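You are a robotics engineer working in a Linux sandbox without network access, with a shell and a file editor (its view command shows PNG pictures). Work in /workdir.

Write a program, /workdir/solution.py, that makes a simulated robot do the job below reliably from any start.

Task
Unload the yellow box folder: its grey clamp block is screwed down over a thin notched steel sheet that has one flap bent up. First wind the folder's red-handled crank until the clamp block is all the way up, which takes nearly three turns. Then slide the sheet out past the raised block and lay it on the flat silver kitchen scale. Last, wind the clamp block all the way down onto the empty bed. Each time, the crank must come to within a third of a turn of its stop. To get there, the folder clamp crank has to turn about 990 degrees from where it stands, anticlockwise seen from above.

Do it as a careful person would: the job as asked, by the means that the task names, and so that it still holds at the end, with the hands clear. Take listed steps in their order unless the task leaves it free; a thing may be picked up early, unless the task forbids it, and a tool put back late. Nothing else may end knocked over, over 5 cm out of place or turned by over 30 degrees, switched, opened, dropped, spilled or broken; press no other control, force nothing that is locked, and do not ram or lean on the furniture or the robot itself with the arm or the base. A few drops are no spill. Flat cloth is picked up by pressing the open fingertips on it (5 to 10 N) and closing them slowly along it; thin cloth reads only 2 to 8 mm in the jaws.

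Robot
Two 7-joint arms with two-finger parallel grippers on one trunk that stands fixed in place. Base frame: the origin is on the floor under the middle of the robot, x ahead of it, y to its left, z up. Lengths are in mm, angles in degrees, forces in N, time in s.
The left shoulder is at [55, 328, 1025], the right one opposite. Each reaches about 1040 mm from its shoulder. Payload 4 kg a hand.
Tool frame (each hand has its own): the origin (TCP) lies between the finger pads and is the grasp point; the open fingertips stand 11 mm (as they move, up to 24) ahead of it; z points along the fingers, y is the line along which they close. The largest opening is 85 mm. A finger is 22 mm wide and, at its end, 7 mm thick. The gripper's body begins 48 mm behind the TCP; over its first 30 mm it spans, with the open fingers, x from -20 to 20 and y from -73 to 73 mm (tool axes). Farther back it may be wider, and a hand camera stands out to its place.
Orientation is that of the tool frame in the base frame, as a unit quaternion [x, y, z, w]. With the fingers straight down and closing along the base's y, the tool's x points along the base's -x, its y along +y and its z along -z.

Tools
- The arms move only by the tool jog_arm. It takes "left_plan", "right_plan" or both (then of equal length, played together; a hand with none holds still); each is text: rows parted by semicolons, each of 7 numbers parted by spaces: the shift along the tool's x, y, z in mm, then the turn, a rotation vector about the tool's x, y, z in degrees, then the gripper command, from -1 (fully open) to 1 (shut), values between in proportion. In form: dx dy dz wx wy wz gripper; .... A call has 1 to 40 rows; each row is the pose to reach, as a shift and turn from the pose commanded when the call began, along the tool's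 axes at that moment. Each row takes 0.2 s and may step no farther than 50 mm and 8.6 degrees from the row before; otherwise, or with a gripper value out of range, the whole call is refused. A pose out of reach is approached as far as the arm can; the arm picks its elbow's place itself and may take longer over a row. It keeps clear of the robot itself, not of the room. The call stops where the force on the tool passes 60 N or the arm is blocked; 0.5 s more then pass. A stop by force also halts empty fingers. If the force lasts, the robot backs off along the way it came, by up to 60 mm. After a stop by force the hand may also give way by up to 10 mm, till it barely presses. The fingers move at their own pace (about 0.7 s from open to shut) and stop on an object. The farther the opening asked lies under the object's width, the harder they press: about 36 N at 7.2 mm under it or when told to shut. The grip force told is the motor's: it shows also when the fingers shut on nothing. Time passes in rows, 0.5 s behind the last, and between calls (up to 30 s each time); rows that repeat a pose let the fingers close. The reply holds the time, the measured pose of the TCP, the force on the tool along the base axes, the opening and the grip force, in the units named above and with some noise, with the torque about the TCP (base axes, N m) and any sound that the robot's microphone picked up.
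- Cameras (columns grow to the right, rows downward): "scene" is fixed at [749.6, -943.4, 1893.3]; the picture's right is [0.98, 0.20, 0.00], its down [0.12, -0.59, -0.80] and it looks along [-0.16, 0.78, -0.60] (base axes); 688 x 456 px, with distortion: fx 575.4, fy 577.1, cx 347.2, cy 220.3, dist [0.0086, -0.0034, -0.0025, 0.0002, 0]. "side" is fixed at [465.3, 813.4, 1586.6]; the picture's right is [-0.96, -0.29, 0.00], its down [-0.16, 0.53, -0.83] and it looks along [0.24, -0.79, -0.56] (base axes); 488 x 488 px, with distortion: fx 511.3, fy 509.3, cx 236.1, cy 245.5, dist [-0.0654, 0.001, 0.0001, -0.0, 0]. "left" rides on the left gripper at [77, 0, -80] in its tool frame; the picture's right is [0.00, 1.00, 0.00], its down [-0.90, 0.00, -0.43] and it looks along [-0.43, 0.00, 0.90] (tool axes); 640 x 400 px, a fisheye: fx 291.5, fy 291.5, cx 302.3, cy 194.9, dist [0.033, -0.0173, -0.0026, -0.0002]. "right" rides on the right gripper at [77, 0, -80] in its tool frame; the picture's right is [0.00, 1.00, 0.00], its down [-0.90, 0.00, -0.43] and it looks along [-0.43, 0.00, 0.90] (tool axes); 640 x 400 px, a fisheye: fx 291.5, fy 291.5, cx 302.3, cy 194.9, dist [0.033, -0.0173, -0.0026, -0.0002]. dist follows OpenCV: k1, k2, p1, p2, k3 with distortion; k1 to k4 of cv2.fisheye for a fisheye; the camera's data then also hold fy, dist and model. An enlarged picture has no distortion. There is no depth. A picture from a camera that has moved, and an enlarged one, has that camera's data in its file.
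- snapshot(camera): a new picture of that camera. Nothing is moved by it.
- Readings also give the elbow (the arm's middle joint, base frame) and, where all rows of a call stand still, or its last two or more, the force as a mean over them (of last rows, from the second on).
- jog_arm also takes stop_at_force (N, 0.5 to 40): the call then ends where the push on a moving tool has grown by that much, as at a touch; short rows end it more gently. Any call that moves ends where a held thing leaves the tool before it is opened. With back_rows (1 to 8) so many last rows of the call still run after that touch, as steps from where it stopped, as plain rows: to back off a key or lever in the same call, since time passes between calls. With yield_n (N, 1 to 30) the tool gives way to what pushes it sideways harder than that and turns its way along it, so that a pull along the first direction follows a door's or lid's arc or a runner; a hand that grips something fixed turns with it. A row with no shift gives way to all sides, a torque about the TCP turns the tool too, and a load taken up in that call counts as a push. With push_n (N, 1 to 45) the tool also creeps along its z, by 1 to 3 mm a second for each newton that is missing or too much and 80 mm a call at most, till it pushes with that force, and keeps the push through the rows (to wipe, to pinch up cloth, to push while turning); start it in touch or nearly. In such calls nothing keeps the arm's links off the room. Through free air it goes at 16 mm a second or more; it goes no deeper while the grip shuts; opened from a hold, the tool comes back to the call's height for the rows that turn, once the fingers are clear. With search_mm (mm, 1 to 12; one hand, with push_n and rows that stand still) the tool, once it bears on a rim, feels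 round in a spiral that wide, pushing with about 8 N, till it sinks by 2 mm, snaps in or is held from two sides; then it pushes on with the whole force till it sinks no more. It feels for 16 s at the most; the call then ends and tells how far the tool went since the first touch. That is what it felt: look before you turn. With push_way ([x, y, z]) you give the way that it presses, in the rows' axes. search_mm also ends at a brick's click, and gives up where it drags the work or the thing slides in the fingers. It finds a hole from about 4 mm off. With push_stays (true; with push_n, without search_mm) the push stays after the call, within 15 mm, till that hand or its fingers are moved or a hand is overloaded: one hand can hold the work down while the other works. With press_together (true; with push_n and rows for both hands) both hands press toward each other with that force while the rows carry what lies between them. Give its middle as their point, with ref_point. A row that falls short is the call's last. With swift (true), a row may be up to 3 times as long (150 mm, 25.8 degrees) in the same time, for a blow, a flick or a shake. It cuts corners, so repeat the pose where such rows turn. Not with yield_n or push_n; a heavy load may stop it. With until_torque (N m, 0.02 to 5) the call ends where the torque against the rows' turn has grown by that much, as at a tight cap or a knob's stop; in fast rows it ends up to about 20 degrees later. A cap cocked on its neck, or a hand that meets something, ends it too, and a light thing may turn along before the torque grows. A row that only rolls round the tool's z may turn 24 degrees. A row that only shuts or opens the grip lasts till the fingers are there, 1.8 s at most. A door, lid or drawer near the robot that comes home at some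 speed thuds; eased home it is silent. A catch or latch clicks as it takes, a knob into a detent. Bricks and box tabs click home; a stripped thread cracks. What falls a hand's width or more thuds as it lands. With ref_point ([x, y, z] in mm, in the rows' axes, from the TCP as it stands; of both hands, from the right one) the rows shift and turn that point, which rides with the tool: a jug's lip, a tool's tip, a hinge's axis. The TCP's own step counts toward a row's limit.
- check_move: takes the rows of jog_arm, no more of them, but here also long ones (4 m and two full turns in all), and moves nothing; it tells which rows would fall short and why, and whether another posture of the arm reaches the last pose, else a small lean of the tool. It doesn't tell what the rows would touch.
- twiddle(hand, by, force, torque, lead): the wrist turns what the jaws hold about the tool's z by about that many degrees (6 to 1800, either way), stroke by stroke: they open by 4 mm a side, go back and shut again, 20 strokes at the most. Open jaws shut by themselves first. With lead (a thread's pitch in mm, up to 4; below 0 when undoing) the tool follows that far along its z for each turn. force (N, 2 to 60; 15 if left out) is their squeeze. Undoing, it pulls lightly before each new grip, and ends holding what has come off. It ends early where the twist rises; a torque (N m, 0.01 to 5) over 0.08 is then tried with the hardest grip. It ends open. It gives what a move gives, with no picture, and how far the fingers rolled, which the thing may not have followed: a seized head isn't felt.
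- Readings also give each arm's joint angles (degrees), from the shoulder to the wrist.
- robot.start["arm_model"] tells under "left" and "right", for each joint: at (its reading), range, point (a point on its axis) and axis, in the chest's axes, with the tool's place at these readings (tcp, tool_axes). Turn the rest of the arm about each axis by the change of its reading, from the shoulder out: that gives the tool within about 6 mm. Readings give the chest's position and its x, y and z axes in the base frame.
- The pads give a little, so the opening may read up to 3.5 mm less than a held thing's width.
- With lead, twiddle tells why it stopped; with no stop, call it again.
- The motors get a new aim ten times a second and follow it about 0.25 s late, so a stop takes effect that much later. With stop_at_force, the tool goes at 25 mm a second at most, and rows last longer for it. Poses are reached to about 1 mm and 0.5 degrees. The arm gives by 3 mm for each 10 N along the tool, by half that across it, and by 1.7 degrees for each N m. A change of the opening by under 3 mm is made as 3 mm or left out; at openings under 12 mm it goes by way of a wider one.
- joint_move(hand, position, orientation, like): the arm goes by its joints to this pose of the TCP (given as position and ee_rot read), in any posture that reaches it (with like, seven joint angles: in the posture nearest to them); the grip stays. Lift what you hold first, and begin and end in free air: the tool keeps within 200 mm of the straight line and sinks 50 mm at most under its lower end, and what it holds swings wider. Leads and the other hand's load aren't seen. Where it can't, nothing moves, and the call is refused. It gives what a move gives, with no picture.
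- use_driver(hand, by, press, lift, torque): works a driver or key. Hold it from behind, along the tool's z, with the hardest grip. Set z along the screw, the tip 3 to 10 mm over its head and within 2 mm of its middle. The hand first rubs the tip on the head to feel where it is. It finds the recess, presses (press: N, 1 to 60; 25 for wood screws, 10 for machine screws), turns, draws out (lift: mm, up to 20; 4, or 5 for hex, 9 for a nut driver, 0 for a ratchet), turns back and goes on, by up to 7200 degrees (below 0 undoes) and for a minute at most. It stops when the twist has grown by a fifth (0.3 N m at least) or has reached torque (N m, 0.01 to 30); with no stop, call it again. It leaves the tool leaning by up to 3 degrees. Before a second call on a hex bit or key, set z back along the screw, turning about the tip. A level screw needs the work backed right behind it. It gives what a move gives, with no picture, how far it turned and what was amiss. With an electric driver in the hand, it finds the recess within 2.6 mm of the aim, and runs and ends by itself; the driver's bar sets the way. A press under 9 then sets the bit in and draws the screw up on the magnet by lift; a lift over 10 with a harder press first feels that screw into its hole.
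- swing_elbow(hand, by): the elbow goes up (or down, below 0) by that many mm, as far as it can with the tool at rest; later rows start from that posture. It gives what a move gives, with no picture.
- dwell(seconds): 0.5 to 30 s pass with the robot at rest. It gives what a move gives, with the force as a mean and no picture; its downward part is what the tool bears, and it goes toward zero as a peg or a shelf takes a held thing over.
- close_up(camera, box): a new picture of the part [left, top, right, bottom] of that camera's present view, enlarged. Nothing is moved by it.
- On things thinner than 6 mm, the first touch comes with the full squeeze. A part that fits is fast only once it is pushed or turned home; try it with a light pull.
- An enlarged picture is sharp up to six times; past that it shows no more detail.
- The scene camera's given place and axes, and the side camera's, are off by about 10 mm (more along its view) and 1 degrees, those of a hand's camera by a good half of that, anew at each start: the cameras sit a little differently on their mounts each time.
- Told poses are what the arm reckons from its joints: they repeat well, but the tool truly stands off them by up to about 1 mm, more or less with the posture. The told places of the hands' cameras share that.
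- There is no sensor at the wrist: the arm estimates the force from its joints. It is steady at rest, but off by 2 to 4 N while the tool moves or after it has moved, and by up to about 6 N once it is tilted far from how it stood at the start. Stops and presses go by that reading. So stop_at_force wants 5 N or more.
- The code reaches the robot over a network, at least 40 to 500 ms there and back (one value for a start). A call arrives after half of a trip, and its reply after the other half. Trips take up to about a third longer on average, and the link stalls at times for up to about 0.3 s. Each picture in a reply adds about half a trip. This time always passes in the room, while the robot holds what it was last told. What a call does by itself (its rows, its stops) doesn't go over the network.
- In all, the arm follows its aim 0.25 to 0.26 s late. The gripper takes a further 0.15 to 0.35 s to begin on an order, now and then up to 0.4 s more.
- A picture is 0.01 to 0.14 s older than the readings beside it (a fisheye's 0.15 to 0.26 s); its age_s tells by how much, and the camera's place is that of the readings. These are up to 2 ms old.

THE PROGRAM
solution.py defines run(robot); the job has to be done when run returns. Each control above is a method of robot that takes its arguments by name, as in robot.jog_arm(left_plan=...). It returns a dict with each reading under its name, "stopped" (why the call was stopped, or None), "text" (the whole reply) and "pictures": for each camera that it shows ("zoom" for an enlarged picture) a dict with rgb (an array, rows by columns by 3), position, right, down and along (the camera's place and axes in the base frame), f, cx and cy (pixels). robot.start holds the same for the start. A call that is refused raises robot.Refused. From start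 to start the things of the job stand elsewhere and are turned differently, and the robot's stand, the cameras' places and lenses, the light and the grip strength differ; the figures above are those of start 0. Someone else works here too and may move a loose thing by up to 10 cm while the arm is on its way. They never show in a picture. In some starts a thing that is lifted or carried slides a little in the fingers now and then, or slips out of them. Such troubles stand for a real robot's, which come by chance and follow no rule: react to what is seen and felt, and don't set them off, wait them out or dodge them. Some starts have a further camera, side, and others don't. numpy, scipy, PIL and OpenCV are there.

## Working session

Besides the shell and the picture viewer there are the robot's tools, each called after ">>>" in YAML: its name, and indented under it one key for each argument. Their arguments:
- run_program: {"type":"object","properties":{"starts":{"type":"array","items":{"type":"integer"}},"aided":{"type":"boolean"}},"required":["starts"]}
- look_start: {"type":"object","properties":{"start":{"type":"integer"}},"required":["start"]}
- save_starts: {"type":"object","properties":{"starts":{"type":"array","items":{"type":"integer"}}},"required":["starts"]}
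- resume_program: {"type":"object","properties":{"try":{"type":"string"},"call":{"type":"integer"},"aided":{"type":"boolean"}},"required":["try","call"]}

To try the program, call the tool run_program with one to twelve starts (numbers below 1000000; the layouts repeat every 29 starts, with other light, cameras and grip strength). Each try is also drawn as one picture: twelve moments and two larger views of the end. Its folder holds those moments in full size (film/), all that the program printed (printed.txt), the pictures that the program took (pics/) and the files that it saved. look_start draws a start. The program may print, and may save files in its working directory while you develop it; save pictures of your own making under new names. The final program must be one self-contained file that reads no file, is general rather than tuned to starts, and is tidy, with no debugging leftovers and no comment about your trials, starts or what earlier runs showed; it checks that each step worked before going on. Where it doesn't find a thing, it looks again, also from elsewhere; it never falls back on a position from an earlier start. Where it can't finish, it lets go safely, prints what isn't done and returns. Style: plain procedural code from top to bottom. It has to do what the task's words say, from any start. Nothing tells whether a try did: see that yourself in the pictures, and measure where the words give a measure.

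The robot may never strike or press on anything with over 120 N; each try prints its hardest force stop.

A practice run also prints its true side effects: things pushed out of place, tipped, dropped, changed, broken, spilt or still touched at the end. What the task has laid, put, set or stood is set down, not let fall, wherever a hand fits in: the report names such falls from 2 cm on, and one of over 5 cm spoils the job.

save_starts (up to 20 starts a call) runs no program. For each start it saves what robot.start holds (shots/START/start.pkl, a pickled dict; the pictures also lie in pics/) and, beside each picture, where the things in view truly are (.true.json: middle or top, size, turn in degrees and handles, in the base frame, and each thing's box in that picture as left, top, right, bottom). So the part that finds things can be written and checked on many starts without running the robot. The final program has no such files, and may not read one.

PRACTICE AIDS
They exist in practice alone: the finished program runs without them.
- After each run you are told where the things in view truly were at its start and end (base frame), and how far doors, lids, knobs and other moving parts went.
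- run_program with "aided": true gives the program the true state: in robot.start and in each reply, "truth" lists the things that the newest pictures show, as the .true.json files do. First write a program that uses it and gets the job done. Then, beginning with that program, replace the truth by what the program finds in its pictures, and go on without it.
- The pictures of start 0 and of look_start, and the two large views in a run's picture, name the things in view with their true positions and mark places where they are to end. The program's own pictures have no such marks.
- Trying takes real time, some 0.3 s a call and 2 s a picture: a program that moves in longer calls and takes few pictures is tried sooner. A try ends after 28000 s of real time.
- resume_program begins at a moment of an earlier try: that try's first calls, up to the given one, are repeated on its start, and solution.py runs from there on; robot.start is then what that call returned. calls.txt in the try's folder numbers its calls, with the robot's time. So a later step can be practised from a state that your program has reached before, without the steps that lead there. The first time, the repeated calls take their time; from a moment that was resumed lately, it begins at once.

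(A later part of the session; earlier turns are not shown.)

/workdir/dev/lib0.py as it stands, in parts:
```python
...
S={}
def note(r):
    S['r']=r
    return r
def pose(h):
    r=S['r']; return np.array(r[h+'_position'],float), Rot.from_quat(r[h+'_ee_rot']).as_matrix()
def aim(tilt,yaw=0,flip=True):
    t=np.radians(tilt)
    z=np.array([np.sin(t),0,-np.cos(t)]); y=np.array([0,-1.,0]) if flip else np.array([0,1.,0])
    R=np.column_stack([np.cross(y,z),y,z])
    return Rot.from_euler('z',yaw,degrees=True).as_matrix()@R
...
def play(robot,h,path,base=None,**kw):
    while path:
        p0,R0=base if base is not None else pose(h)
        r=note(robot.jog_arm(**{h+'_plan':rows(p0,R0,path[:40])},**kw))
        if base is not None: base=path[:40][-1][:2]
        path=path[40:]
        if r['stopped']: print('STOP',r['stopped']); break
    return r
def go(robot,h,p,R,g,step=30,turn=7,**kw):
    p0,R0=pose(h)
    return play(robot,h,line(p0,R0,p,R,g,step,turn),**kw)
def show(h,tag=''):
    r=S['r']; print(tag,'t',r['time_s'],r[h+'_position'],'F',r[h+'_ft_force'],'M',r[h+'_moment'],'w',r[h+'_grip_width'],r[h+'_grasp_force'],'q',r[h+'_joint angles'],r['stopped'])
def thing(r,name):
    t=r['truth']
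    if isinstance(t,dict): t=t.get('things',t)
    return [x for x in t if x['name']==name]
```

View /workdir/pics/a.png

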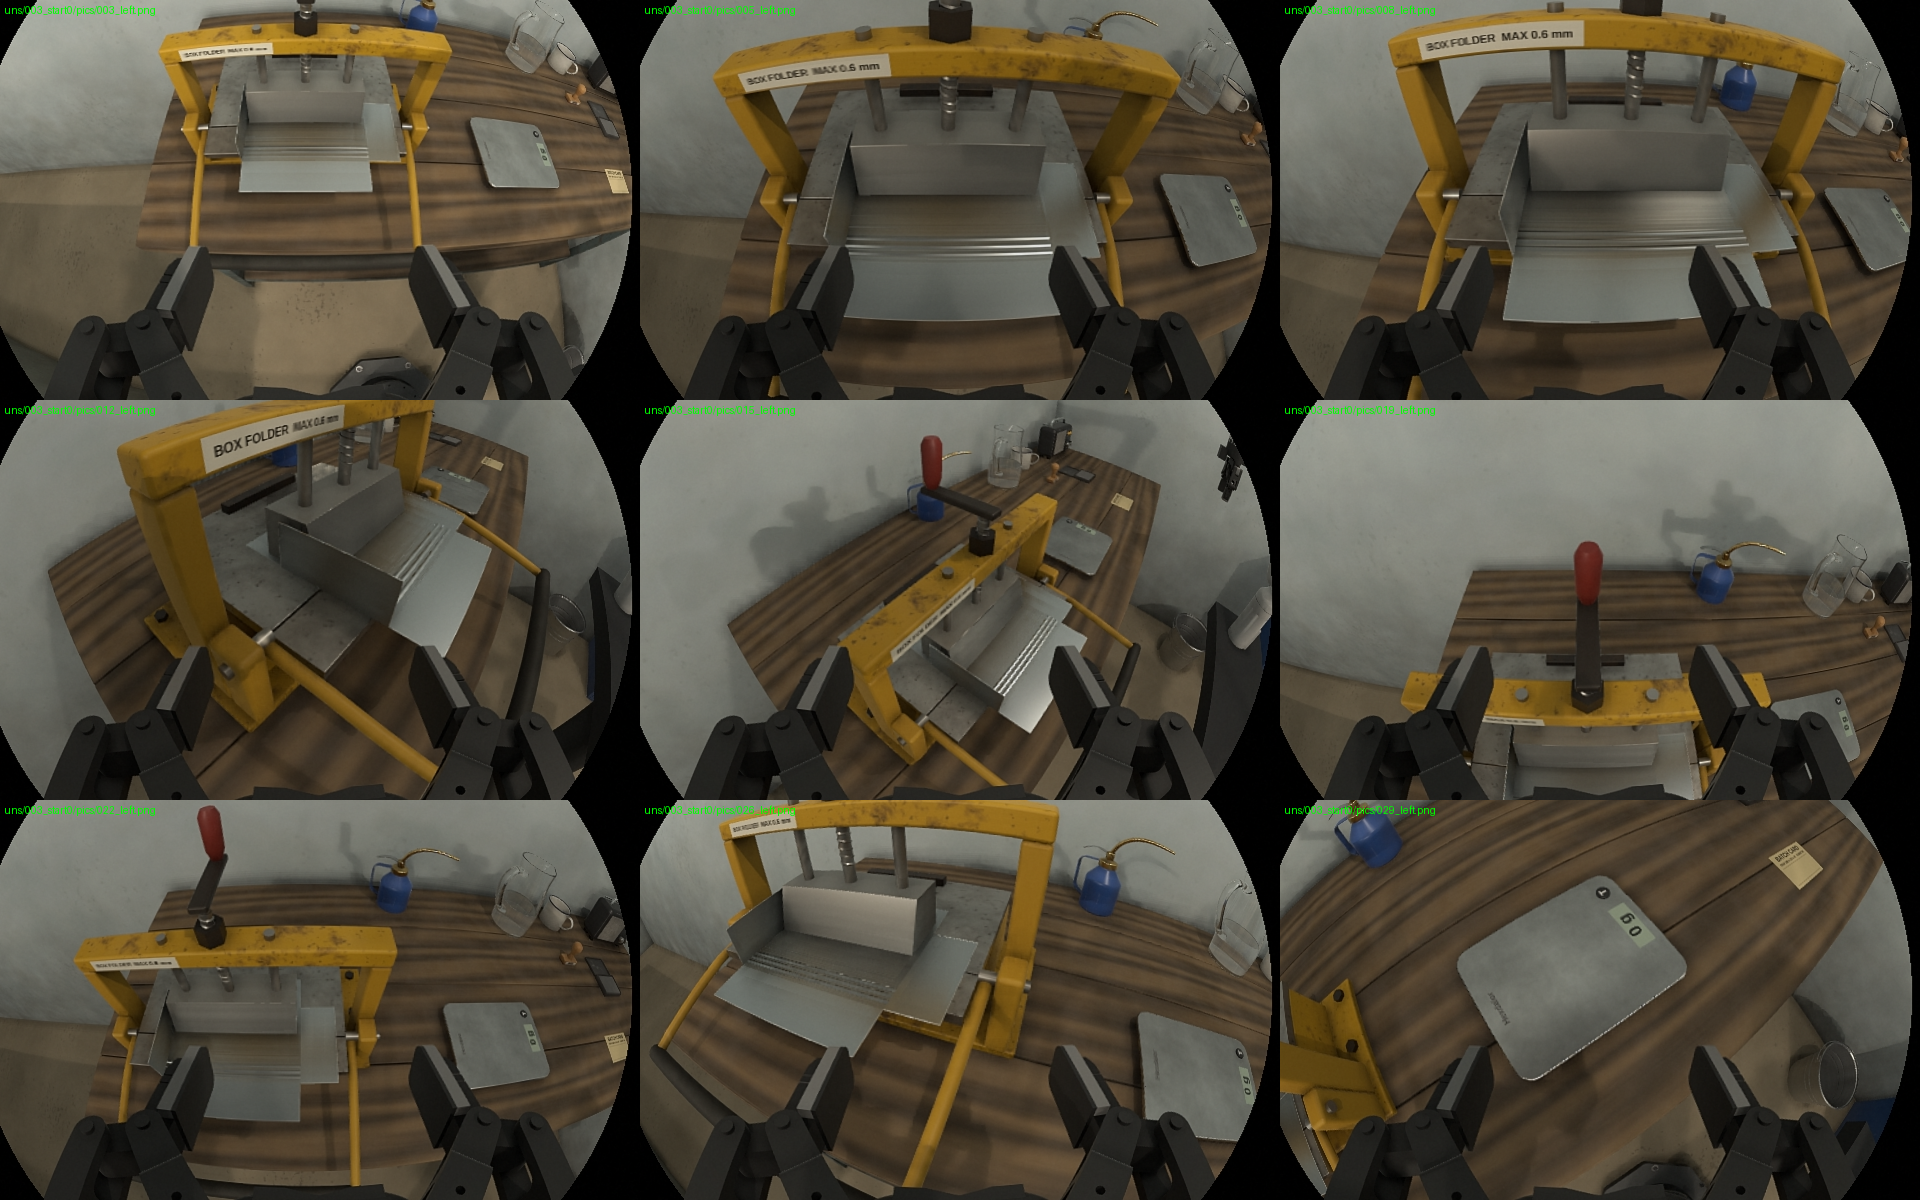

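View /workdir/pics/b.png

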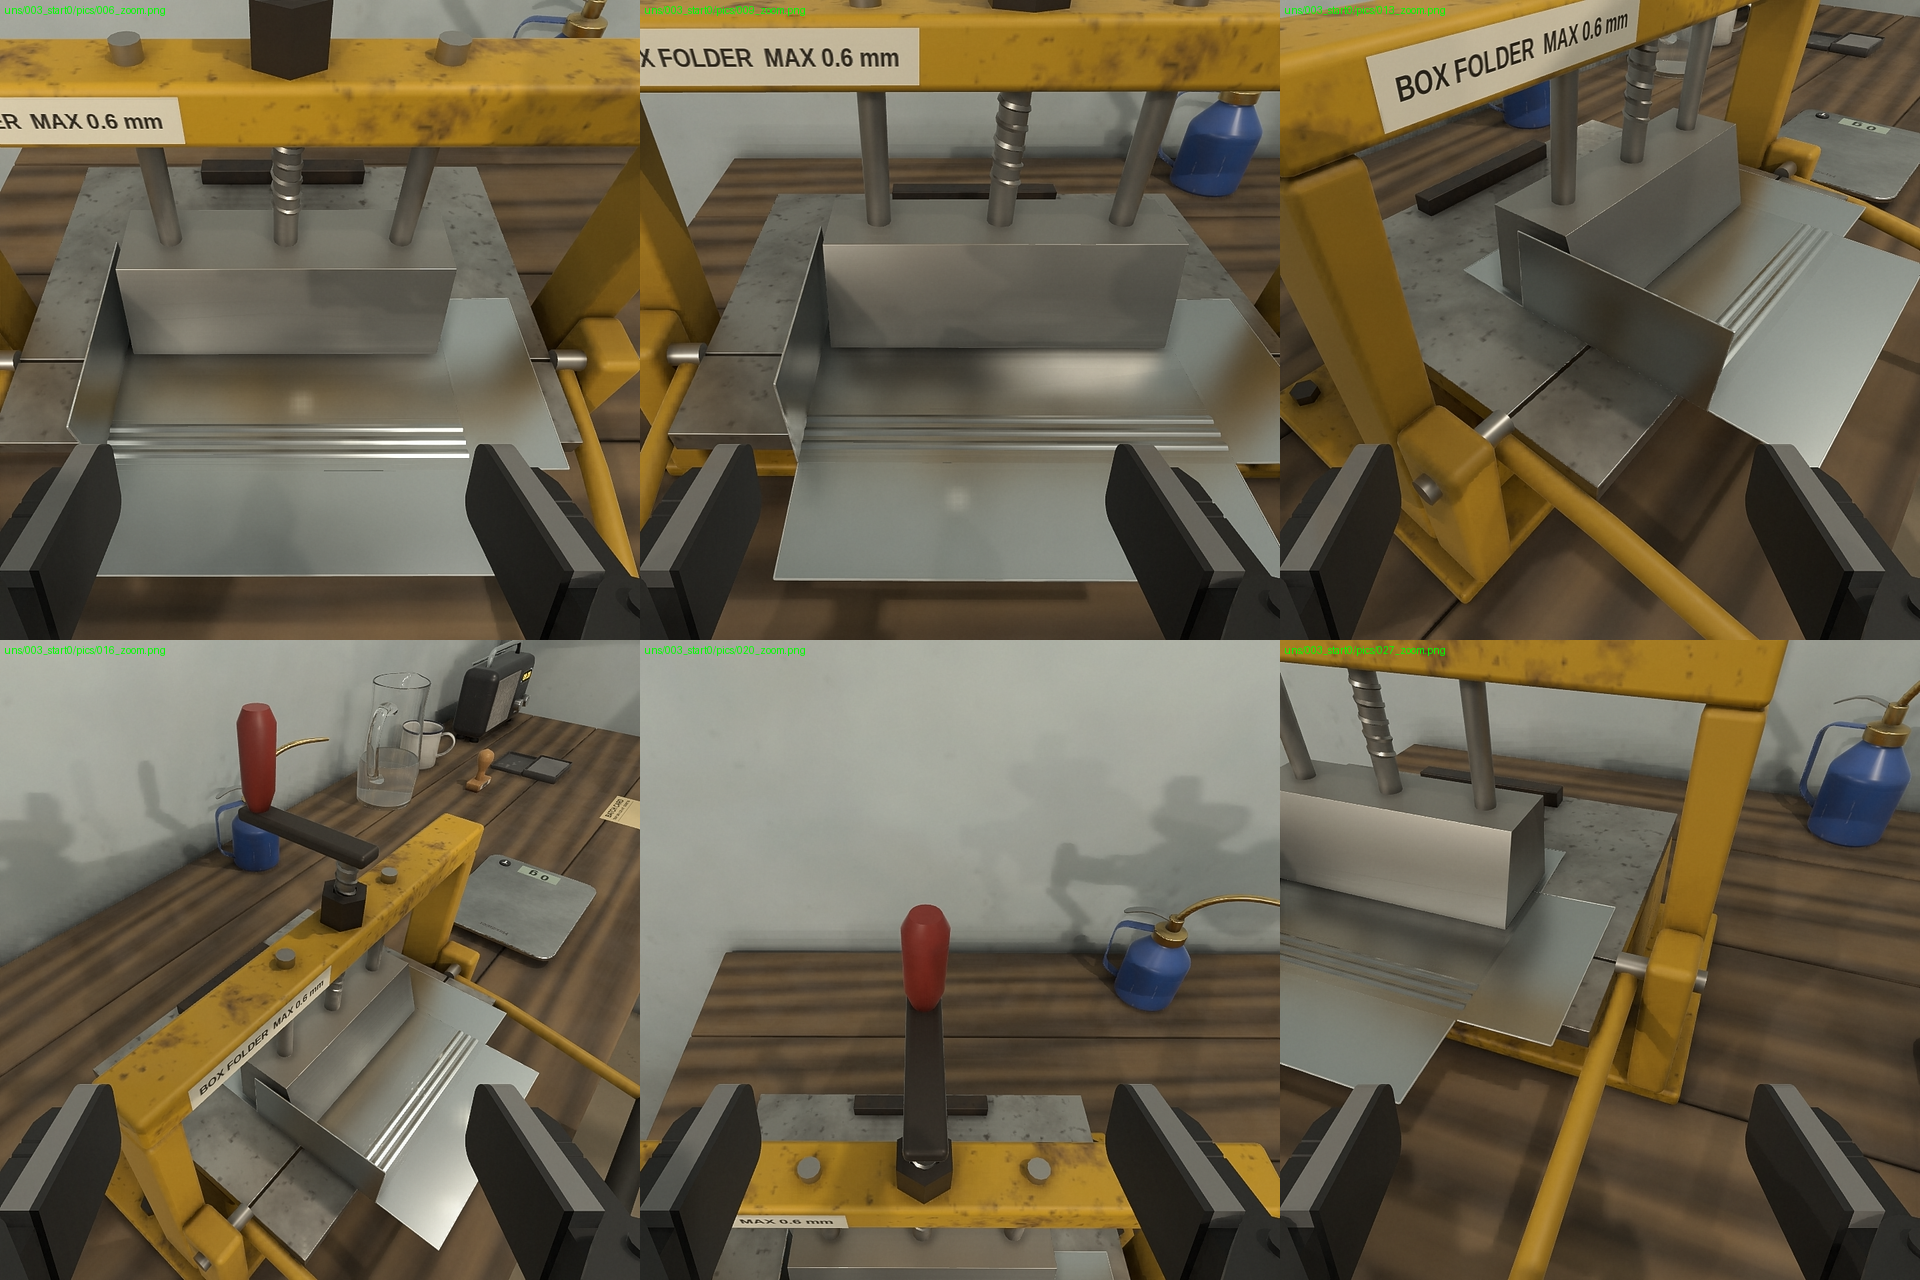

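```bash
cd /workdir; cat > dev/kin.py <<'E'
import numpy as np,pickle
from scipy.spatial.transform import Rotation as Rot
from scipy.optimize import least_squares
exec(open('/workdir/dev/lib0.py').read())
D=pickle.load(open('/workdir/shots/0/start.pkl','rb'))
def fk(h,q,pts=False):
    m=D['arm_model'][h]; R=np.eye(3); t=np.zeros(3); P=[]
    for a,p,ax,v in zip(m['at'],m['point'],m['axis'],q):
        p=np.array(p); ax=np.array(ax)/np.linalg.norm(ax)
        P.append(R@p+t+[0,0,1024.8])
        Ri=Rot.from_rotvec(ax*np.radians(v-a)).as_matrix()
        t=R@(p-Ri@p)+t; R=R@Ri
    T=np.array(m['tool_axes']).T
    if pts: return P
    return R@np.array(m['tcp'])+t+[0,0,1024.8],R@T
def elbow_circle(h,p,R):
    """returns wrist dist, and for elbow swivel angle from up: q6 angle"""
    sh=np.array([60,330 if h=='left' else -330,1025.]); w=p-R[:,2]*309.5
    d=np.linalg.norm(w-sh); a,b=421.,314.4
    if d>a+b or d<245: return d,None
    u=(w-sh)/d; up=np.array([0,0,1.])-u*u[2]; up/=np.linalg.norm(up); s=np.cross(u,up)
    l=(a*a-b*b+d*d)/(2*d); r=np.sqrt(a*a-l*l); out=[]
    for ang in (0,):
        e=sh+u*l+r*(up*np.cos(np.radians(ang))+s*np.sin(np.radians(ang)))
        f=(w-e)/b
        out.append(np.degrees(np.arccos(f@R[:,2])))
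    return d,out[0]
if __name__=='__main__':
  for px,py in [(682,330),(682,130),(832,330),(832,130)]:
    for tilt in (45,55,60,65,70,80):
        ds=[];qs=[]
        for a in range(0,360,15):
          for z in (1190,1215):
            p=np.array([px+73*np.cos(np.radians(a)),py+73*np.sin(np.radians(a)),z])
            d,q=elbow_circle('left',p,aim(tilt,np.degrees(np.arctan2(py-330,px-60))))
            ds.append(d); qs.append(q if q is not None else np.nan)
        print(px,py,tilt,'d %.0f..%.0f q6 %.0f..%.0f'%(min(ds),max(ds),np.nanmin(qs),np.nanmax(qs)))
  print('sheet')
  for px,py in [(682,330),(682,130),(832,330),(832,130)]:
    for tilt in (20,30,40,45,50,60):
        o=[]
        for p,yaw in [((px-70,py+90,990),0),((px-200,py+90,995),0),((px-22-20,py-460+110,905),0),((px-22+55,py-460+80,905),-35),((px-22+78,py-460+45,905),-60),((px-22+90,py-460,905),-90)]:
            d,q=elbow_circle('left',np.array(p,float),aim(tilt,yaw)); o.append('%.0f/%s'%(d,'--' if q is None else '%.0f'%q))
        print(px,py,tilt,o)
E
python3 dev/kin.py
```

```text
682 330 45 d 506..628 q6 38..49
682 330 55 d 452..574 q6 21..29
682 330 60 d 426..549 q6 11..20
682 330 65 d 399..524 q6 2..13
682 330 70 d 374..501 q6 1..14
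682 330 80 d 328..460 q6 21..32
682 130 45 d 527..652 q6 39..52
682 130 55 d 474..599 q6 21..31
682 130 60 d 447..573 q6 11..21
682 130 65 d 421..549 q6 2..13
682 130 70 d 397..526 q6 1..13
682 130 80 d 352..487 q6 19..30
832 330 45 d 615..748 q6 44..73
832 330 55 d 562..696 q6 25..45
832 330 60 d 537..672 q6 15..33
832 330 65 d 512..649 q6 5..22
832 330 70 d 490..628 q6 0..11
832 330 80 d 451..593 q6 9..25
832 130 45 d 635..769 q6 47..70
832 130 55 d 582..718 q6 26..51
832 130 60 d 557..694 q6 17..37
832 130 65 d 533..672 q6 7..25
832 130 70 d 511..651 q6 1..15
832 130 80 d 473..616 q6 6..23
sheet
682 330 20 ['522/46', '420/41', '614/51', '674/57', '724/75', '794/--']
682 330 30 ['469/30', '369/27', '570/39', '621/36', '679/53', '769/--']
682 330 40 ['417/14', '317/17', '530/31', '571/16', '638/39', '747/--']
682 330 45 ['391/11', '292/17', '513/31', '548/8', '620/34', '738/--']
682 330 50 ['366/15', '266/22', '496/33', '527/7', '603/32', '729/75']
682 330 60 ['321/33', '218/--', '470/43', '492/25', '575/35', '717/71']
682 130 20 ['526/47', '424/42', '746/--', '789/--', '833/--', '901/--']
682 130 30 ['474/31', '374/29', '711/67', '736/--', '784/--', '868/--']
682 130 40 ['421/16', '324/19', '679/55', '688/36', '738/--', '838/--']
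682 130 45 ['396/13', '298/20', '665/52', '665/25', '717/43', '825/--']
682 130 50 ['372/16', '274/25', '653/50', '645/15', '698/33', '813/--']
682 130 60 ['327/34', '227/--', '633/51', '610/10', '666/22', '794/--']
832 330 20 ['655/62', '542/48', '736/--', '804/--', '857/--', '927/--']
832 330 30 ['602/42', '489/32', '689/54', '753/--', '815/--', '906/--']
832 330 40 ['550/23', '436/16', '647/38', '705/42', '777/--', '887/--']
832 330 45 ['525/15', '410/11', '627/32', '683/30', '760/--', '880/--']
832 330 50 ['501/9', '386/13', '610/29', '662/20', '744/--', '873/--']
832 330 60 ['459/20', '341/31', '581/32', '629/12', '719/46', '862/--']
832 130 20 ['658/62', '545/49', '849/--', '903/--', '951/--', '1021/--']
832 130 30 ['605/43', '493/33', '810/--', '850/--', '904/--', '991/--']
832 130 40 ['553/24', '441/17', '773/--', '802/--', '860/--', '965/--']
832 130 45 ['529/16', '415/13', '757/--', '780/--', '841/--', '954/--']
832 130 50 ['505/11', '391/15', '743/--', '759/--', '823/--', '944/--']
832 130 60 ['463/20', '346/31', '719/50', '725/22', '793/--', '928/--']
```

```bash
cd /workdir; cat > dev/e2.py <<'E'
def run(robot):
    note(robot.start)
    c=np.array(thing(robot.start,'folder clamp crank')[0]['pivot'])
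    h='left'
    yaw=np.degrees(np.arctan2(c[1]-330,c[0]-60))
    R=aim(55,yaw)
    def at(a): return np.array([c[0]+73*np.cos(np.radians(a)),c[1]+73*np.sin(np.radians(a)),1190.])
    r=note(robot.joint_move(hand=h,position=[430,330,1230],orientation=list(Rot.from_matrix(aim(50)).as_quat())))
    go(robot,h,at(0)-R[:,2]*80,R,-0.3); show(h)
    go(robot,h,at(0),R,-0.3,step=15); show(h)
    robot.snapshot(camera=h)
    go(robot,h,at(0),R,1); show(h,'grip')
    play(robot,h,[(at(0),R,1)]*2); show(h,'grip')
    robot.snapshot(camera=h)
    a=0
    while a<1020:
        st=45 if a<945 else 10
        r=play(robot,h,[(at(a+k*st/5),R,1) for k in range(1,6)],base=(at(a),R)); a+=st
        t=thing(r,'folder clamp crank')
        if a%180==0 or a>980: t=thing(robot.snapshot(camera=h),'folder clamp crank')
        F=np.array(r[h+'_ft_force']); u=np.array([np.cos(np.radians(a)),np.sin(np.radians(a)),0]); v=np.array([-u[1],u[0],0])
        print(a,t and (t[0]['now']-90,t[0]['handles']),'rad %.1f tan %.1f'%(F@u,F@v),(pose(h)[0]-at(a)).round(1),end=' '); show(h)
        if r['stopped'] or F@v<-35: break
    r=robot.close_up(camera='scene',box=[320,120,500,300])
E
cat dev/lib0.py dev/e2.py > solution.py
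```

```text
(no output)
```

>>> run_program:
  starts: [0]
  aided: true

```text
start 0: the program ran to its end; ended at 43 s after 29 calls; force stops 1, the hardest at 68 N; side effects: brake screw is still touched; picture: runs/004_start0/film.png
truly, at the start (base frame, mm): folder clamp crank middle [769.0, 330.0, 1141.0], turned to 90.0 degrees (shut 0.0, open 1080.0); notched steel blank middle [680.0, 330.0, 961.0], turned 90.0 degrees; kitchen scale middle [710.0, -130.0, 869.0], turned 0.0 degrees; long flap middle [602.0, 330.0, 961.0], turned to 0.0 degrees (shut 0.0, open 90.0); folder apron lever middle [590.0, 330.0, 942.0], turned to -0.0 degrees (shut 0.0, open 93.0); end flap middle [680.0, 420.0, 984.0], turned to 90.0 degrees (shut 0.0, open 90.0); end flap middle [680.0, 217.0, 961.0], turned to 1.0 degrees (shut 0.0, open 90.0); folder clamp finger middle [728.0, 330.0, 989.0], slid to 2.0 (shut 0.0, open 24.0); long flap middle [759.0, 330.0, 962.0], turned to 3.2 degrees (shut 0.0, open 90.0)
truly, at the end (base frame, mm): folder clamp crank middle [768.0, 321.0, 1157.0], turned to 795.4 degrees (shut 0.0, open 1080.0); notched steel blank middle [680.0, 330.0, 960.0], turned 90.0 degrees; kitchen scale middle [710.0, -130.0, 869.0], turned 0.0 degrees; folder clamp finger middle [728.0, 330.0, 1005.0], slid to 17.7 (shut 0.0, open 24.0); long flap middle [759.0, 330.0, 962.0], turned to 3.2 degrees (shut 0.0, open 90.0); end flap middle [680.0, 420.0, 984.0], turned to 90.0 degrees (shut 0.0, open 90.0); end flap middle [680.0, 217.0, 961.0], turned to 1.0 degrees (shut 0.0, open 90.0); long flap middle [602.0, 330.0, 960.0], turned to -0.0 degrees (shut 0.0, open 90.0); folder apron lever middle [590.0, 330.0, 942.0],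 turned to -0.0 degrees (shut 0.0, open 93.0)
truly, parts that move: folder clamp crank turns from 0 (shut) to 1080 (open) degrees: 90 at the start, 89.9 to 804.8 on the way, 795.4 at the end; long flap turns from 0 (shut) to 90 (open) degrees: 0 at the start, 0 to 0 on the way, -0 at the end; folder apron lever turns from 0 (shut) to 93 (open) degrees: -0 at the start, -0 to -0 on the way, -0 at the end; end flap turns from 0 (shut) to 90 (open) degrees: 90 at the start, 90 to 90 on the way, 90 at the end; end flap turns from 0 (shut) to 90 (open) degrees: 1 at the start, 1 to 1 on the way, 1 at the end; folder clamp finger slides from 0 (shut) to 24 (open) mm: 2 at the start, 2 to 17.9 on the way, 17.7 at the end; long flap turns from 0 (shut) to 90 (open) degrees: 3.2 at the start, 3.2 to 3.2 on the way, 3.2 at the end; end flap turns from 0 (shut) to 90 (open) degrees: 90 at the start, 90 to 90 on the way, 90 at the end
96.0] F [-2.8, -10.8, 7.2] M [-0.22, 0.24, 0.3] w 22.8 34.8 q [18.8, 22.6, 17.5, 75.4, -3.4, 28.2, -4.1] None
360 (354.8, [[805.0, 323.0, 1195.0]]) rad 26.9 tan -4.3 [10.2 -6.9  7. ]  t 28.0 [815.2, 323.1, 1197.0] F [26.9, -4.3, 7.7] M [-0.16, -0.25, -0.13] w 22.8 34.5 q [7.7, 26.1, 11.4, 69.9, -8.9, 28.7, 5.4] None
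405 (404.0, [[785.0, 381.0, 1196.0]]) rad 5.2 tan -7.6 [ 2.3 -1.   6.8]  t 29.8 [785.9, 380.6, 1196.8] F [9.0, -1.7, 9.2] M [0.35, 0.38, 0.14] w 23.1 35.3 q [-2.3, 22.5, 5.4, 75.1, -13.8, 27.6, 14.9] None
450 (443.1, [[741.0, 402.0, 1197.0]]) rad -2.4 tan -9.7 [ 3.7 -0.8  7.5]  t 31.4 [735.7, 402.2, 1197.5] F [9.7, -2.4, 8.0] M [0.25, -0.05, 0.37] w 22.8 35.5 q [-8.6, 16.0, 1.1, 84.7, -17.6, 24.8, 21.2] None
495 (481.0, [[694.0, 393.0, 1198.0]]) rad 1.8 tan -10.9 [ 2.1 10.3  8.1]  t 33.0 [682.5, 391.9, 1198.1] F [6.4, 9.0, 7.9] M [0.11, -0.14, 0.21] w 22.8 35.5 q [-7.6, 8.6, 1.1, 94.3, -15.4, 21.9, 18.7] None
540 (521.6, [[663.0, 353.0, 1199.0]]) rad 22.6 tan -20.7 [-9.4 22.2  8.6]  t 34.6 [649.6, 352.2, 1198.6] F [-22.6, 20.7, 9.6] M [-0.34, -0.08, 0.32] w 22.8 35.6 q [3.1, 3.9, 5.2, 99.4, 1.4, 21.0, -2.1] None
585 (580.7, [[677.0, 282.0, 1200.0]]) rad 3.3 tan -8.2 [-3.5  3.8  9.5]  t 36.3 [676.9, 282.2, 1199.5] F [-8.1, 3.5, 12.2] M [-0.33, 0.19, -0.23] w 23.1 35.6 q [13.9, 7.8, 7.1, 94.8, 14.6, 22.7, -18.5] None
630 (620.8, [[720.0, 258.0, 1201.0]]) rad -0.7 tan -8.4 [-3.8  0.8  9.9]  t 37.9 [728.2, 257.8, 1199.9] F [-8.4, 0.7, 9.9] M [-0.17, 0.2, 0.04] w 22.8 34.6 q [15.6, 15.3, 7.3, 84.8, 14.8, 26.1, -20.1] None
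675 (658.9, [[767.0, 266.0, 1202.0]]) rad 9.0 tan -6.6 [ -1.  -12.5  10.2]  t 39.5 [782.6, 265.9, 1200.2] F [1.7, -11.0, 9.4] M [-0.41, 0.1, 0.12] w 24.5 31.5 q [9.0, 22.2, 2.7, 75.0, 9.1, 27.7, -12.9] None
720 (695.3, [[798.0, 299.0, 1202.0]]) rad 43.3 tan -28.6 [ 15.2 -31.2  10.2]  t 41.1 [820.2, 298.8, 1200.2] F [43.3, -28.6, 11.0] M [-0.13, 0.36, 1.02] w 24.0 27.9 q [2.4, 26.7, -1.0, 68.4, 5.2, 28.8, -6.5] None
STOP stopped in row 3 (left hand): the force on the tool passed its limit at 68 N (the readings are from after the stop); the commanded pose is now the measured one
765 (714.8, [[805.0, 323.0, 1203.0]]) rad 3.7 tan 3.3 [ 38.2 -58.4  11.1]  t 42.3 [821.8, 323.2, 1201.1] F [0.3, 5.0, 4.4] M [0.09, 0.63, -0.45] w 23.6 33.1 q [-1.5, 27.1, -3.4, 68.1, 3.4, 28.3, -2.6] stopped in row 3 (left hand): the force on the tool passed its limit at 68 N (the readings are from after the stop); the commanded pose is now the measured one
```

```bash
cd /workdir; d=$(ls -d runs/* | tail -1); echo $d; cat $d/printed.txt | cut -c1-260; ls $d/pics
```

```text
runs/004_start0
 t 10.3 [739.9, 331.4, 1236.7] F [-0.5, 2.0, 2.0] M [-0.31, 0.1, -0.28] w 55.3 0.1 q [17.7, 15.9, 25.1, 78.1, -16.7, 33.1, 12.4] None
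 t 12.3 [804.8, 330.1, 1189.8] F [-0.5, 1.7, 0.3] M [-0.11, -0.16, -0.2] w 55.3 0.1 q [14.0, 25.8, 23.3, 72.4, -23.5, 29.7, 16.6] None
grip t 13.8 [805.0, 329.4, 1190.2] F [1.5, 0.0, 0.4] M [0.04, -0.19, 0.04] w 23.1 35.5 q [13.7, 25.7, 22.9, 72.4, -23.9, 29.7, 16.7] None
grip t 14.8 [805.0, 329.5, 1190.2] F [1.4, -1.3, 0.2] M [-0.24, -0.11, 0.18] w 23.1 35.8 q [13.8, 25.8, 23.0, 72.3, -23.8, 29.8, 16.6] None
45 (39.69999999999999, [[788.0, 377.0, 1188.0]]) rad 2.1 tan -7.0 [ 1.6 -5.5  0.9]  t 16.6 [785.2, 376.1, 1190.9] F [6.4, -3.5, 2.9] M [0.12, 0.07, -0.03] w 22.8 35.7 q [6.5, 22.9, 18.7, 76.1, -26.9, 29.0, 24.3] None
90 (80.0, [[745.0, 402.0, 1189.0]]) rad -2.2 tan -6.7 [ 2.6 -1.5  1.9]  t 18.2 [734.6, 401.5, 1191.9] F [6.7, -2.2, 2.6] M [0.3, -0.3, 0.32] w 22.8 35.5 q [2.0, 16.2, 15.5, 85.5, -29.1, 26.4, 30.3] None
135 (118.0, [[698.0, 394.0, 1190.0]]) rad 4.4 tan -11.3 [ 0.8 12.1  2.6]  t 19.8 [681.2, 393.7, 1192.6] F [4.9, 11.1, 3.1] M [-0.07, -0.05, 0.12] w 22.8 35.9 q [5.5, 8.6, 16.7, 95.1, -23.7, 22.8, 25.7] None
180 (158.8, [[664.0, 356.0, 1191.0]]) rad 32.7 tan -22.0 [-12.9  25.1   3.6]  t 21.4 [646.1, 355.1, 1193.6] F [-32.7, 22.0, 4.0] M [-0.09, -0.05, 0.48] w 22.8 36.0 q [17.8, 3.6, 21.3, 100.3, -2.7, 21.4, 1.8] None
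225 (223.39999999999998, [[679.0, 280.0, 1192.0]]) rad 4.2 tan -8.9 [-4.1  1.   4.8]  t 23.2 [676.3, 279.4, 1194.8] F [-9.3, 3.3, 6.8] M [-0.59, 0.06, -0.2] w 22.8 35.2 q [27.2, 8.0, 22.4, 95.6, 7.2, 22.1, -12.4] None
270 (263.1, [[723.0, 258.0, 1193.0]]) rad -0.9 tan -8.4 [-4.2  0.3  5.4]  t 24.8 [727.8, 257.3, 1195.4] F [-8.4, 0.9, 7.5] M [-0.28, 0.3, -0.06] w 23.1 34.8 q [26.0, 15.8, 21.3, 85.5, 4.5, 25.3, -12.0] None
315 (301.0, [[770.0, 267.0, 1194.0]]) rad 5.7 tan -9.6 [ -2.4 -11.2   6. ]  t 26.4 [781.2, 267.2, 1196.0] F [-2.8, -10.8, 7.2] M [-0.22, 0.24, 0.3] w 22.8 34.8 q [18.8, 22.6, 17.5, 75.4, -3.4, 28.2, -4.1] None
360 (354.8, [[805.0, 323.0, 1195.0]]) rad 26.9 tan -4.3 [10.2 -6.9  7. ]  t 28.0 [815.2, 323.1, 1197.0] F [26.9, -4.3, 7.7] M [-0.16, -0.25, -0.13] w 22.8 34.5 q [7.7, 26.1, 11.4, 69.9, -8.9, 28.7, 5.4] None
405 (404.0, [[785.0, 381.0, 1196.0]]) rad 5.2 tan -7.6 [ 2.3 -1.   6.8]  t 29.8 [785.9, 380.6, 1196.8] F [9.0, -1.7, 9.2] M [0.35, 0.38, 0.14] w 23.1 35.3 q [-2.3, 22.5, 5.4, 75.1, -13.8, 27.6, 14.9] None
450 (443.1, [[741.0, 402.0, 1197.0]]) rad -2.4 tan -9.7 [ 3.7 -0.8  7.5]  t 31.4 [735.7, 402.2, 1197.5] F [9.7, -2.4, 8.0] M [0.25, -0.05, 0.37] w 22.8 35.5 q [-8.6, 16.0, 1.1, 84.7, -17.6, 24.8, 21.2] None
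495 (481.0, [[694.0, 393.0, 1198.0]]) rad 1.8 tan -10.9 [ 2.1 10.3  8.1]  t 33.0 [682.5, 391.9, 1198.1] F [6.4, 9.0, 7.9] M [0.11, -0.14, 0.21] w 22.8 35.5 q [-7.6, 8.6, 1.1, 94.3, -15.4, 21.9, 18.7] None
540 (521.6, [[663.0, 353.0, 1199.0]]) rad 22.6 tan -20.7 [-9.4 22.2  8.6]  t 34.6 [649.6, 352.2, 1198.6] F [-22.6, 20.7, 9.6] M [-0.34, -0.08, 0.32] w 22.8 35.6 q [3.1, 3.9, 5.2, 99.4, 1.4, 21.0, -2.1] None
585 (580.7, [[677.0, 282.0, 1200.0]]) rad 3.3 tan -8.2 [-3.5  3.8  9.5]  t 36.3 [676.9, 282.2, 1199.5] F [-8.1, 3.5, 12.2] M [-0.33, 0.19, -0.23] w 23.1 35.6 q [13.9, 7.8, 7.1, 94.8, 14.6, 22.7, -18.5] None
630 (620.8, [[720.0, 258.0, 1201.0]]) rad -0.7 tan -8.4 [-3.8  0.8  9.9]  t 37.9 [728.2, 257.8, 1199.9] F [-8.4, 0.7, 9.9] M [-0.17, 0.2, 0.04] w 22.8 34.6 q [15.6, 15.3, 7.3, 84.8, 14.8, 26.1, -20.1] None
675 (658.9, [[767.0, 266.0, 1202.0]]) rad 9.0 tan -6.6 [ -1.  -12.5  10.2]  t 39.5 [782.6, 265.9, 1200.2] F [1.7, -11.0, 9.4] M [-0.41, 0.1, 0.12] w 24.5 31.5 q [9.0, 22.2, 2.7, 75.0, 9.1, 27.7, -12.9] None
720 (695.3, [[798.0, 299.0, 1202.0]]) rad 43.3 tan -28.6 [ 15.2 -31.2  10.2]  t 41.1 [820.2, 298.8, 1200.2] F [43.3, -28.6, 11.0] M [-0.13, 0.36, 1.02] w 24.0 27.9 q [2.4, 26.7, -1.0, 68.4, 5.2, 28.8, -6.5] None
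STOP stopped in row 3 (left hand): the force on the tool passed its limit at 68 N (the readings are from after the stop); the commanded pose is now the measured one
765 (714.8, [[805.0, 323.0, 1203.0]]) rad 3.7 tan 3.3 [ 38.2 -58.4  11.1]  t 42.3 [821.8, 323.2, 1201.1] F [0.3, 5.0, 4.4] M [0.09, 0.63, -0.45] w 23.6 33.1 q [-1.5, 27.1, -3.4, 68.1, 3.4, 28.3, -2.6] stopped in row 3 (left hand): the force on the tool passed 
000_left.json
000_left.png
000_right.json
000_right.png
000_scene.json
000_scene.png
000_side.json
000_side.png
005_left.json
005_left.png
009_left.json
009_left.png
015_left.json
015_left.png
021_left.json
021_left.png
027_left.json
027_left.png
033_left.json
033_left.png
035_zoom.json
035_zoom.png
```

```bash
cd /workdir; cat > dev/e3.py <<'E'
def tr(robot,h='left'):
    t=robot.snapshot(camera='scene')['truth']
    return {x['name']:x for x in t}
def run(robot):
    note(robot.start)
    c=np.array(thing(robot.start,'folder clamp crank')[0]['pivot'])
    h='left'
    yaw=np.degrees(np.arctan2(c[1]-330,c[0]-60))*0.5
    R=aim(55,yaw); fw=np.array([np.cos(np.radians(yaw)),np.sin(np.radians(yaw)),0])
    A=12
    def at(a):
        u=np.array([np.cos(np.radians(a)),np.sin(np.radians(a)),0])
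        return np.array([c[0],c[1],1191.+8*a/360])+73*u+fw*(A*(u@fw)-3)
    def wind(a,b):
        s=np.sign(b-a)
        go(robot,h,at(a)-R[:,2]*80,R,-0.3)
        go(robot,h,at(a),R,-0.3,step=20)
        go(robot,h,at(a),R,1); show(h,'grip')
        while a*s<b*s:
            st=45*s; kw={}
            if (a+st)*s>=b*s: st=b-a+15*s; kw=dict(stop_at_force=14)
            r=play(robot,h,[(at(a+k*st/5),R,1) for k in range(1,6)],base=(at(a),R),**kw); a+=st
            t=thing(r,'folder clamp crank')
            F=np.array(r[h+'_ft_force']); u=np.array([np.cos(np.radians(a)),np.sin(np.radians(a)),0]); v=np.array([-u[1],u[0],0])
            d=(np.array(t[0]['handles'][0])-pose(h)[0])@fw if t else 0
            print(a,t and '%.1f'%(t[0]['now']-90-a),'d %.1f rad %.1f tan %.1f z %.1f'%(d,F@u,F@v,F[2]),(pose(h)[0]-at(a)).round(1),r[h+'_grip_width'],r[h+'_grasp_force'],r['time_s'])
            if r['stopped']: break
        p,_=pose(h)
        go(robot,h,p,R,-0.3); 
        go(robot,h,p-R[:,2]*90,R,-0.3)
    r=note(robot.joint_move(hand=h,position=[430,330,1230],orientation=list(Rot.from_matrix(aim(50)).as_quat()),like=[10,-20,10,110,0,40,0]))
    wind(0,990)
    tilt=np.interp(c[0],[682,832],[47,58])
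    Rs=aim(tilt,0); g=np.array([c[0]-52-24,c[1]+90,990.])
    go(robot,h,[c[0]-190,c[1]+60,1200],Rs,0.3)
    go(robot,h,g-Rs[:,2]*70,Rs,0.3); show(h,'pre'); robot.snapshot(camera=h)
    go(robot,h,g,Rs,0.3,step=12,stop_at_force=10); show(h,'at'); robot.snapshot(camera=h)
    go(robot,h,g,Rs,1); show(h,'shut'); robot.snapshot(camera=h)
    p=g+[0,2,3]
    go(robot,h,p,Rs,1); show(h,'lift')
    for k in range(3):
        p=p-[42,0,0]
        go(robot,h,p,Rs,1,step=10); show(h,'pull')
        print(thing(S['r'],'notched steel blank'))
    robot.snapshot(camera=h)
    p=p+[0,0,25]; go(robot,h,p,Rs,1,step=10); show(h,'up'); r=robot.snapshot(camera=h); print(thing(r,'notched steel blank'))
    p=p+[0,-330,0]; go(robot,h,p,Rs,1,step=20); show(h,'side'); r=robot.snapshot(camera=h); print(thing(r,'notched steel blank'))
    k=tr(robot)['kitchen scale']; print(k)
    Z=Rot.from_euler('z',-35,degrees=True).as_matrix(); Rp=Z@Rs
    q=np.array(k['centre'])*[1,1,0]+Z@np.array([-24-21,90,878+30.])
    go(robot,h,q+[0,0,30],Rp,1,step=20,turn=4); show(h,'over'); r=robot.snapshot(camera=h); print(thing(r,'notched steel blank'))
    for dz in (10,5,2,0,-2,-4):
        go(robot,h,q+[0,0,dz],Rp,1,step=5); show(h,'down%d'%dz); print(thing(S['r'],'notched steel blank'))
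    go(robot,h,pose(h)[0],Rp,0.3); show(h,'open')
    go(robot,h,q-Rp[:,2]*90,Rp,0.3); r=robot.snapshot(camera=h); print(thing(r,'notched steel blank'))
    go(robot,h,[c[0]-190,c[1]-150,1200],Rs,-0.3)
    wind(990,-90)
E
cat dev/lib0.py dev/e3.py > solution.py
```

```text
(no output)
```

>>> run_program:
  starts: [0]
  aided: true

```text
start 0: the program ran to its end; ended at 139 s after 86 calls; force stops 0; side effects: none; picture: runs/005_start0/film.png
truly, at the start (base frame, mm): folder clamp crank middle [769.0, 330.0, 1141.0], turned to 90.0 degrees (shut 0.0, open 1080.0); notched steel blank middle [680.0, 330.0, 961.0], turned 90.0 degrees; kitchen scale middle [710.0, -130.0, 869.0], turned 0.0 degrees; long flap middle [602.0, 330.0, 961.0], turned to 0.0 degrees (shut 0.0, open 90.0); folder apron lever middle [590.0, 330.0, 942.0], turned to -0.0 degrees (shut 0.0, open 93.0); end flap middle [680.0, 420.0, 984.0], turned to 90.0 degrees (shut 0.0, open 90.0); end flap middle [680.0, 217.0, 961.0], turned to 1.0 degrees (shut 0.0, open 90.0); folder clamp finger middle [728.0, 330.0, 989.0], slid to 2.0 (shut 0.0, open 24.0); long flap middle [759.0, 330.0, 962.0], turned to 3.2 degrees (shut 0.0, open 90.0)
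truly, at the end (base frame, mm): folder clamp crank middle [732.0, 293.0, 1139.0], turned to 0.1 degrees (shut 0.0, open 1080.0); notched steel blank middle [692.0, -119.0, 878.0], turned 55.0 degrees; kitchen scale middle [710.0, -130.0, 869.0], turned 0.0 degrees; folder clamp finger middle [728.0, 330.0, 987.0], slid to 0.0 (shut 0.0, open 24.0); folder apron lever middle [590.0, 330.0, 942.0], turned to -0.0 degrees (shut 0.0, open 93.0); end flap middle [627.0, -212.0, 879.0], turned to 1.0 degrees (shut 0.0, open 90.0); long flap middle [628.0, -74.0, 878.0], turned to -0.0 degrees (shut 0.0, open 90.0)
truly, parts that move: folder clamp crank turns from 0 (shut) to 1080 (open) degrees: 90 at the start, -0 to 1080 on the way, 0.1 at the end; long flap turns from 0 (shut) to 90 (open) degrees: 0 at the start, 0 to 0 on the way, -0 at the end; folder apron lever turns from 0 (shut) to 93 (open) degrees: -0 at the start, -0 to -0 on the way, -0 at the end; end flap turns from 0 (shut) to 90 (open) degrees: 90 at the start, 90 to 90 on the way, 90 at the end; end flap turns from 0 (shut) to 90 (open) degrees: 1 at the start, 1 to 1 on the way, 1 at the end; folder clamp finger slides from 0 (shut) to 24 (open) mm: 2 at the start, -0 to 24 on the way, 0 at the end; long flap turns from 0 (shut) to 90 (open) degrees: 3.2 at the start, 3.2 to 3.2 on the way, 3.2 at the end; end flap turns from 0 (shut) to 90 (open) degrees: 90 at the start, 90 to 90 on the way, 90 at the end
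 w 0.9 28.1 q [-3.2, 57.6, -53.3, 88.9, -68.3, -25.6, 102.9] None
[{'name': 'notched steel blank', 'centre': [693.0, -118.0, 878.0], 'size': [180.0, 110.0, 1.0], 'yaw': 55.0, 'tilt': 0, 'foot_top_z': [878.0, 879.0]}]
open t 86.1 [724.9, -29.7, 902.5] F [0.2, 2.6, 5.2] M [-0.01, 0.08, -0.04] w 29.6 0.0 q [-2.7, 57.8, -52.6, 88.8, -68.7, -25.7, 102.4] None
[{'name': 'notched steel blank', 'centre': [692.0, -119.0, 878.0], 'size': [180.0, 110.0, 1.0], 'yaw': 55.0, 'tilt': 0, 'foot_top_z': [878.0, 879.0]}]
grip t 95.3 [728.5, 256.9, 1213.4] F [-0.2, 3.0, 1.1] M [-0.53, -0.14, -0.49] w 23.1 35.7 q [-33.0, 30.0, -72.0, 81.1, -110.0, -48.3, 126.3] None
945 1.4 d 12.0 rad -4.3 tan 4.0 z 0.1 [ 1.1 -1.3  0. ] 22.8 35.5 96.9
900 7.3 d 18.6 rad 5.4 tan 6.6 z 0.4 [-2.6 -9.   0.2] 22.8 35.4 98.5
855 3.2 d 11.0 rad 2.6 tan 2.5 z 1.8 [-1.9 -3.   0.1] 22.8 35.4 100.1
810 3.2 d 3.0 rad 0.7 tan 8.3 z 1.0 [-4.  -0.4  0.1] 23.1 35.0 101.8
765 3.0 d -5.6 rad -0.5 tan 6.3 z 1.2 [-2.5  2.3  0. ] 23.1 35.3 103.4
720 8.7 d -11.4 rad 3.5 tan 11.1 z 2.9 [ 1.4 10.7  0.4] 23.1 34.6 105.0
675 2.8 d -5.5 rad 3.6 tan 7.8 z 3.8 [ 2.4  2.4 -0.1] 23.1 34.9 106.6
630 2.3 d 2.9 rad -0.1 tan 9.1 z 3.0 [3.1 0.  0.1] 23.1 36.0 108.2
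585 0.9 d 10.5 rad -4.6 tan 4.6 z 1.1 [ 1.6 -1.  -0.2] 22.8 35.7 109.8
540 6.2 d 16.7 rad 0.1 tan 5.9 z 0.6 [-1.7 -7.5 -0.1] 22.8 36.5 111.4
495 3.2 d 10.7 rad -0.1 tan 4.2 z 0.7 [-1.6 -2.9 -0.1] 22.8 36.3 113.0
450 3.2 d 2.1 rad 0.6 tan 7.9 z -0.3 [-3.1 -0.5 -0.4] 23.1 36.1 114.7
405 3.3 d -5.6 rad -0.7 tan 5.1 z 0.2 [-2.5  2.5 -0.2] 23.1 34.7 116.3
360 8.7 d -11.4 rad 4.1 tan 10.2 z 1.4 [ 1.4 10.8 -0.2] 23.1 34.8 117.9
315 2.7 d -5.4 rad 2.5 tan 8.2 z 0.2 [ 2.3  2.1 -0.4] 23.1 35.8 119.5
270 2.7 d 2.9 rad -0.6 tan 8.4 z 1.6 [3.1 0.  0. ] 23.1 36.0 121.1
225 1.8 d 11.8 rad -3.0 tan 2.8 z 0.0 [ 1.3 -1.8  0. ] 22.8 35.4 122.7
180 6.5 d 17.3 rad 1.1 tan 6.3 z 1.4 [-2.3 -7.8  0. ] 22.8 35.7 124.3
135 3.1 d 10.9 rad 2.3 tan 3.7 z 0.7 [-1.8 -2.8 -0.1] 22.8 35.8 125.9
90 3.2 d 2.1 rad 1.2 tan 7.3 z 1.7 [-3.1 -0.2 -0.3] 22.8 35.8 127.5
45 3.3 d -6.0 rad -1.1 tan 6.8 z 0.0 [-2.1  2.6 -0.1] 23.1 34.7 129.1
0 8.0 d -12.4 rad 6.5 tan 9.4 z 1.3 [ 2.4 10.1  0. ] 23.1 34.0 130.7
-45 2.5 d -5.5 rad 2.8 tan 7.4 z 1.9 [ 2.4  2.1 -0.2] 23.1 34.7 132.3
STOP stopped in row 5 (left hand): the force on the tool changed by as much as was asked; the commanded pose now lies on the row's line, as far along as the tool got
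-105 15.0 d 3.8 rad -0.6 tan 4.4 z 1.8 [21.2 -2.8  0.3] 23.1 35.6 136.2
```

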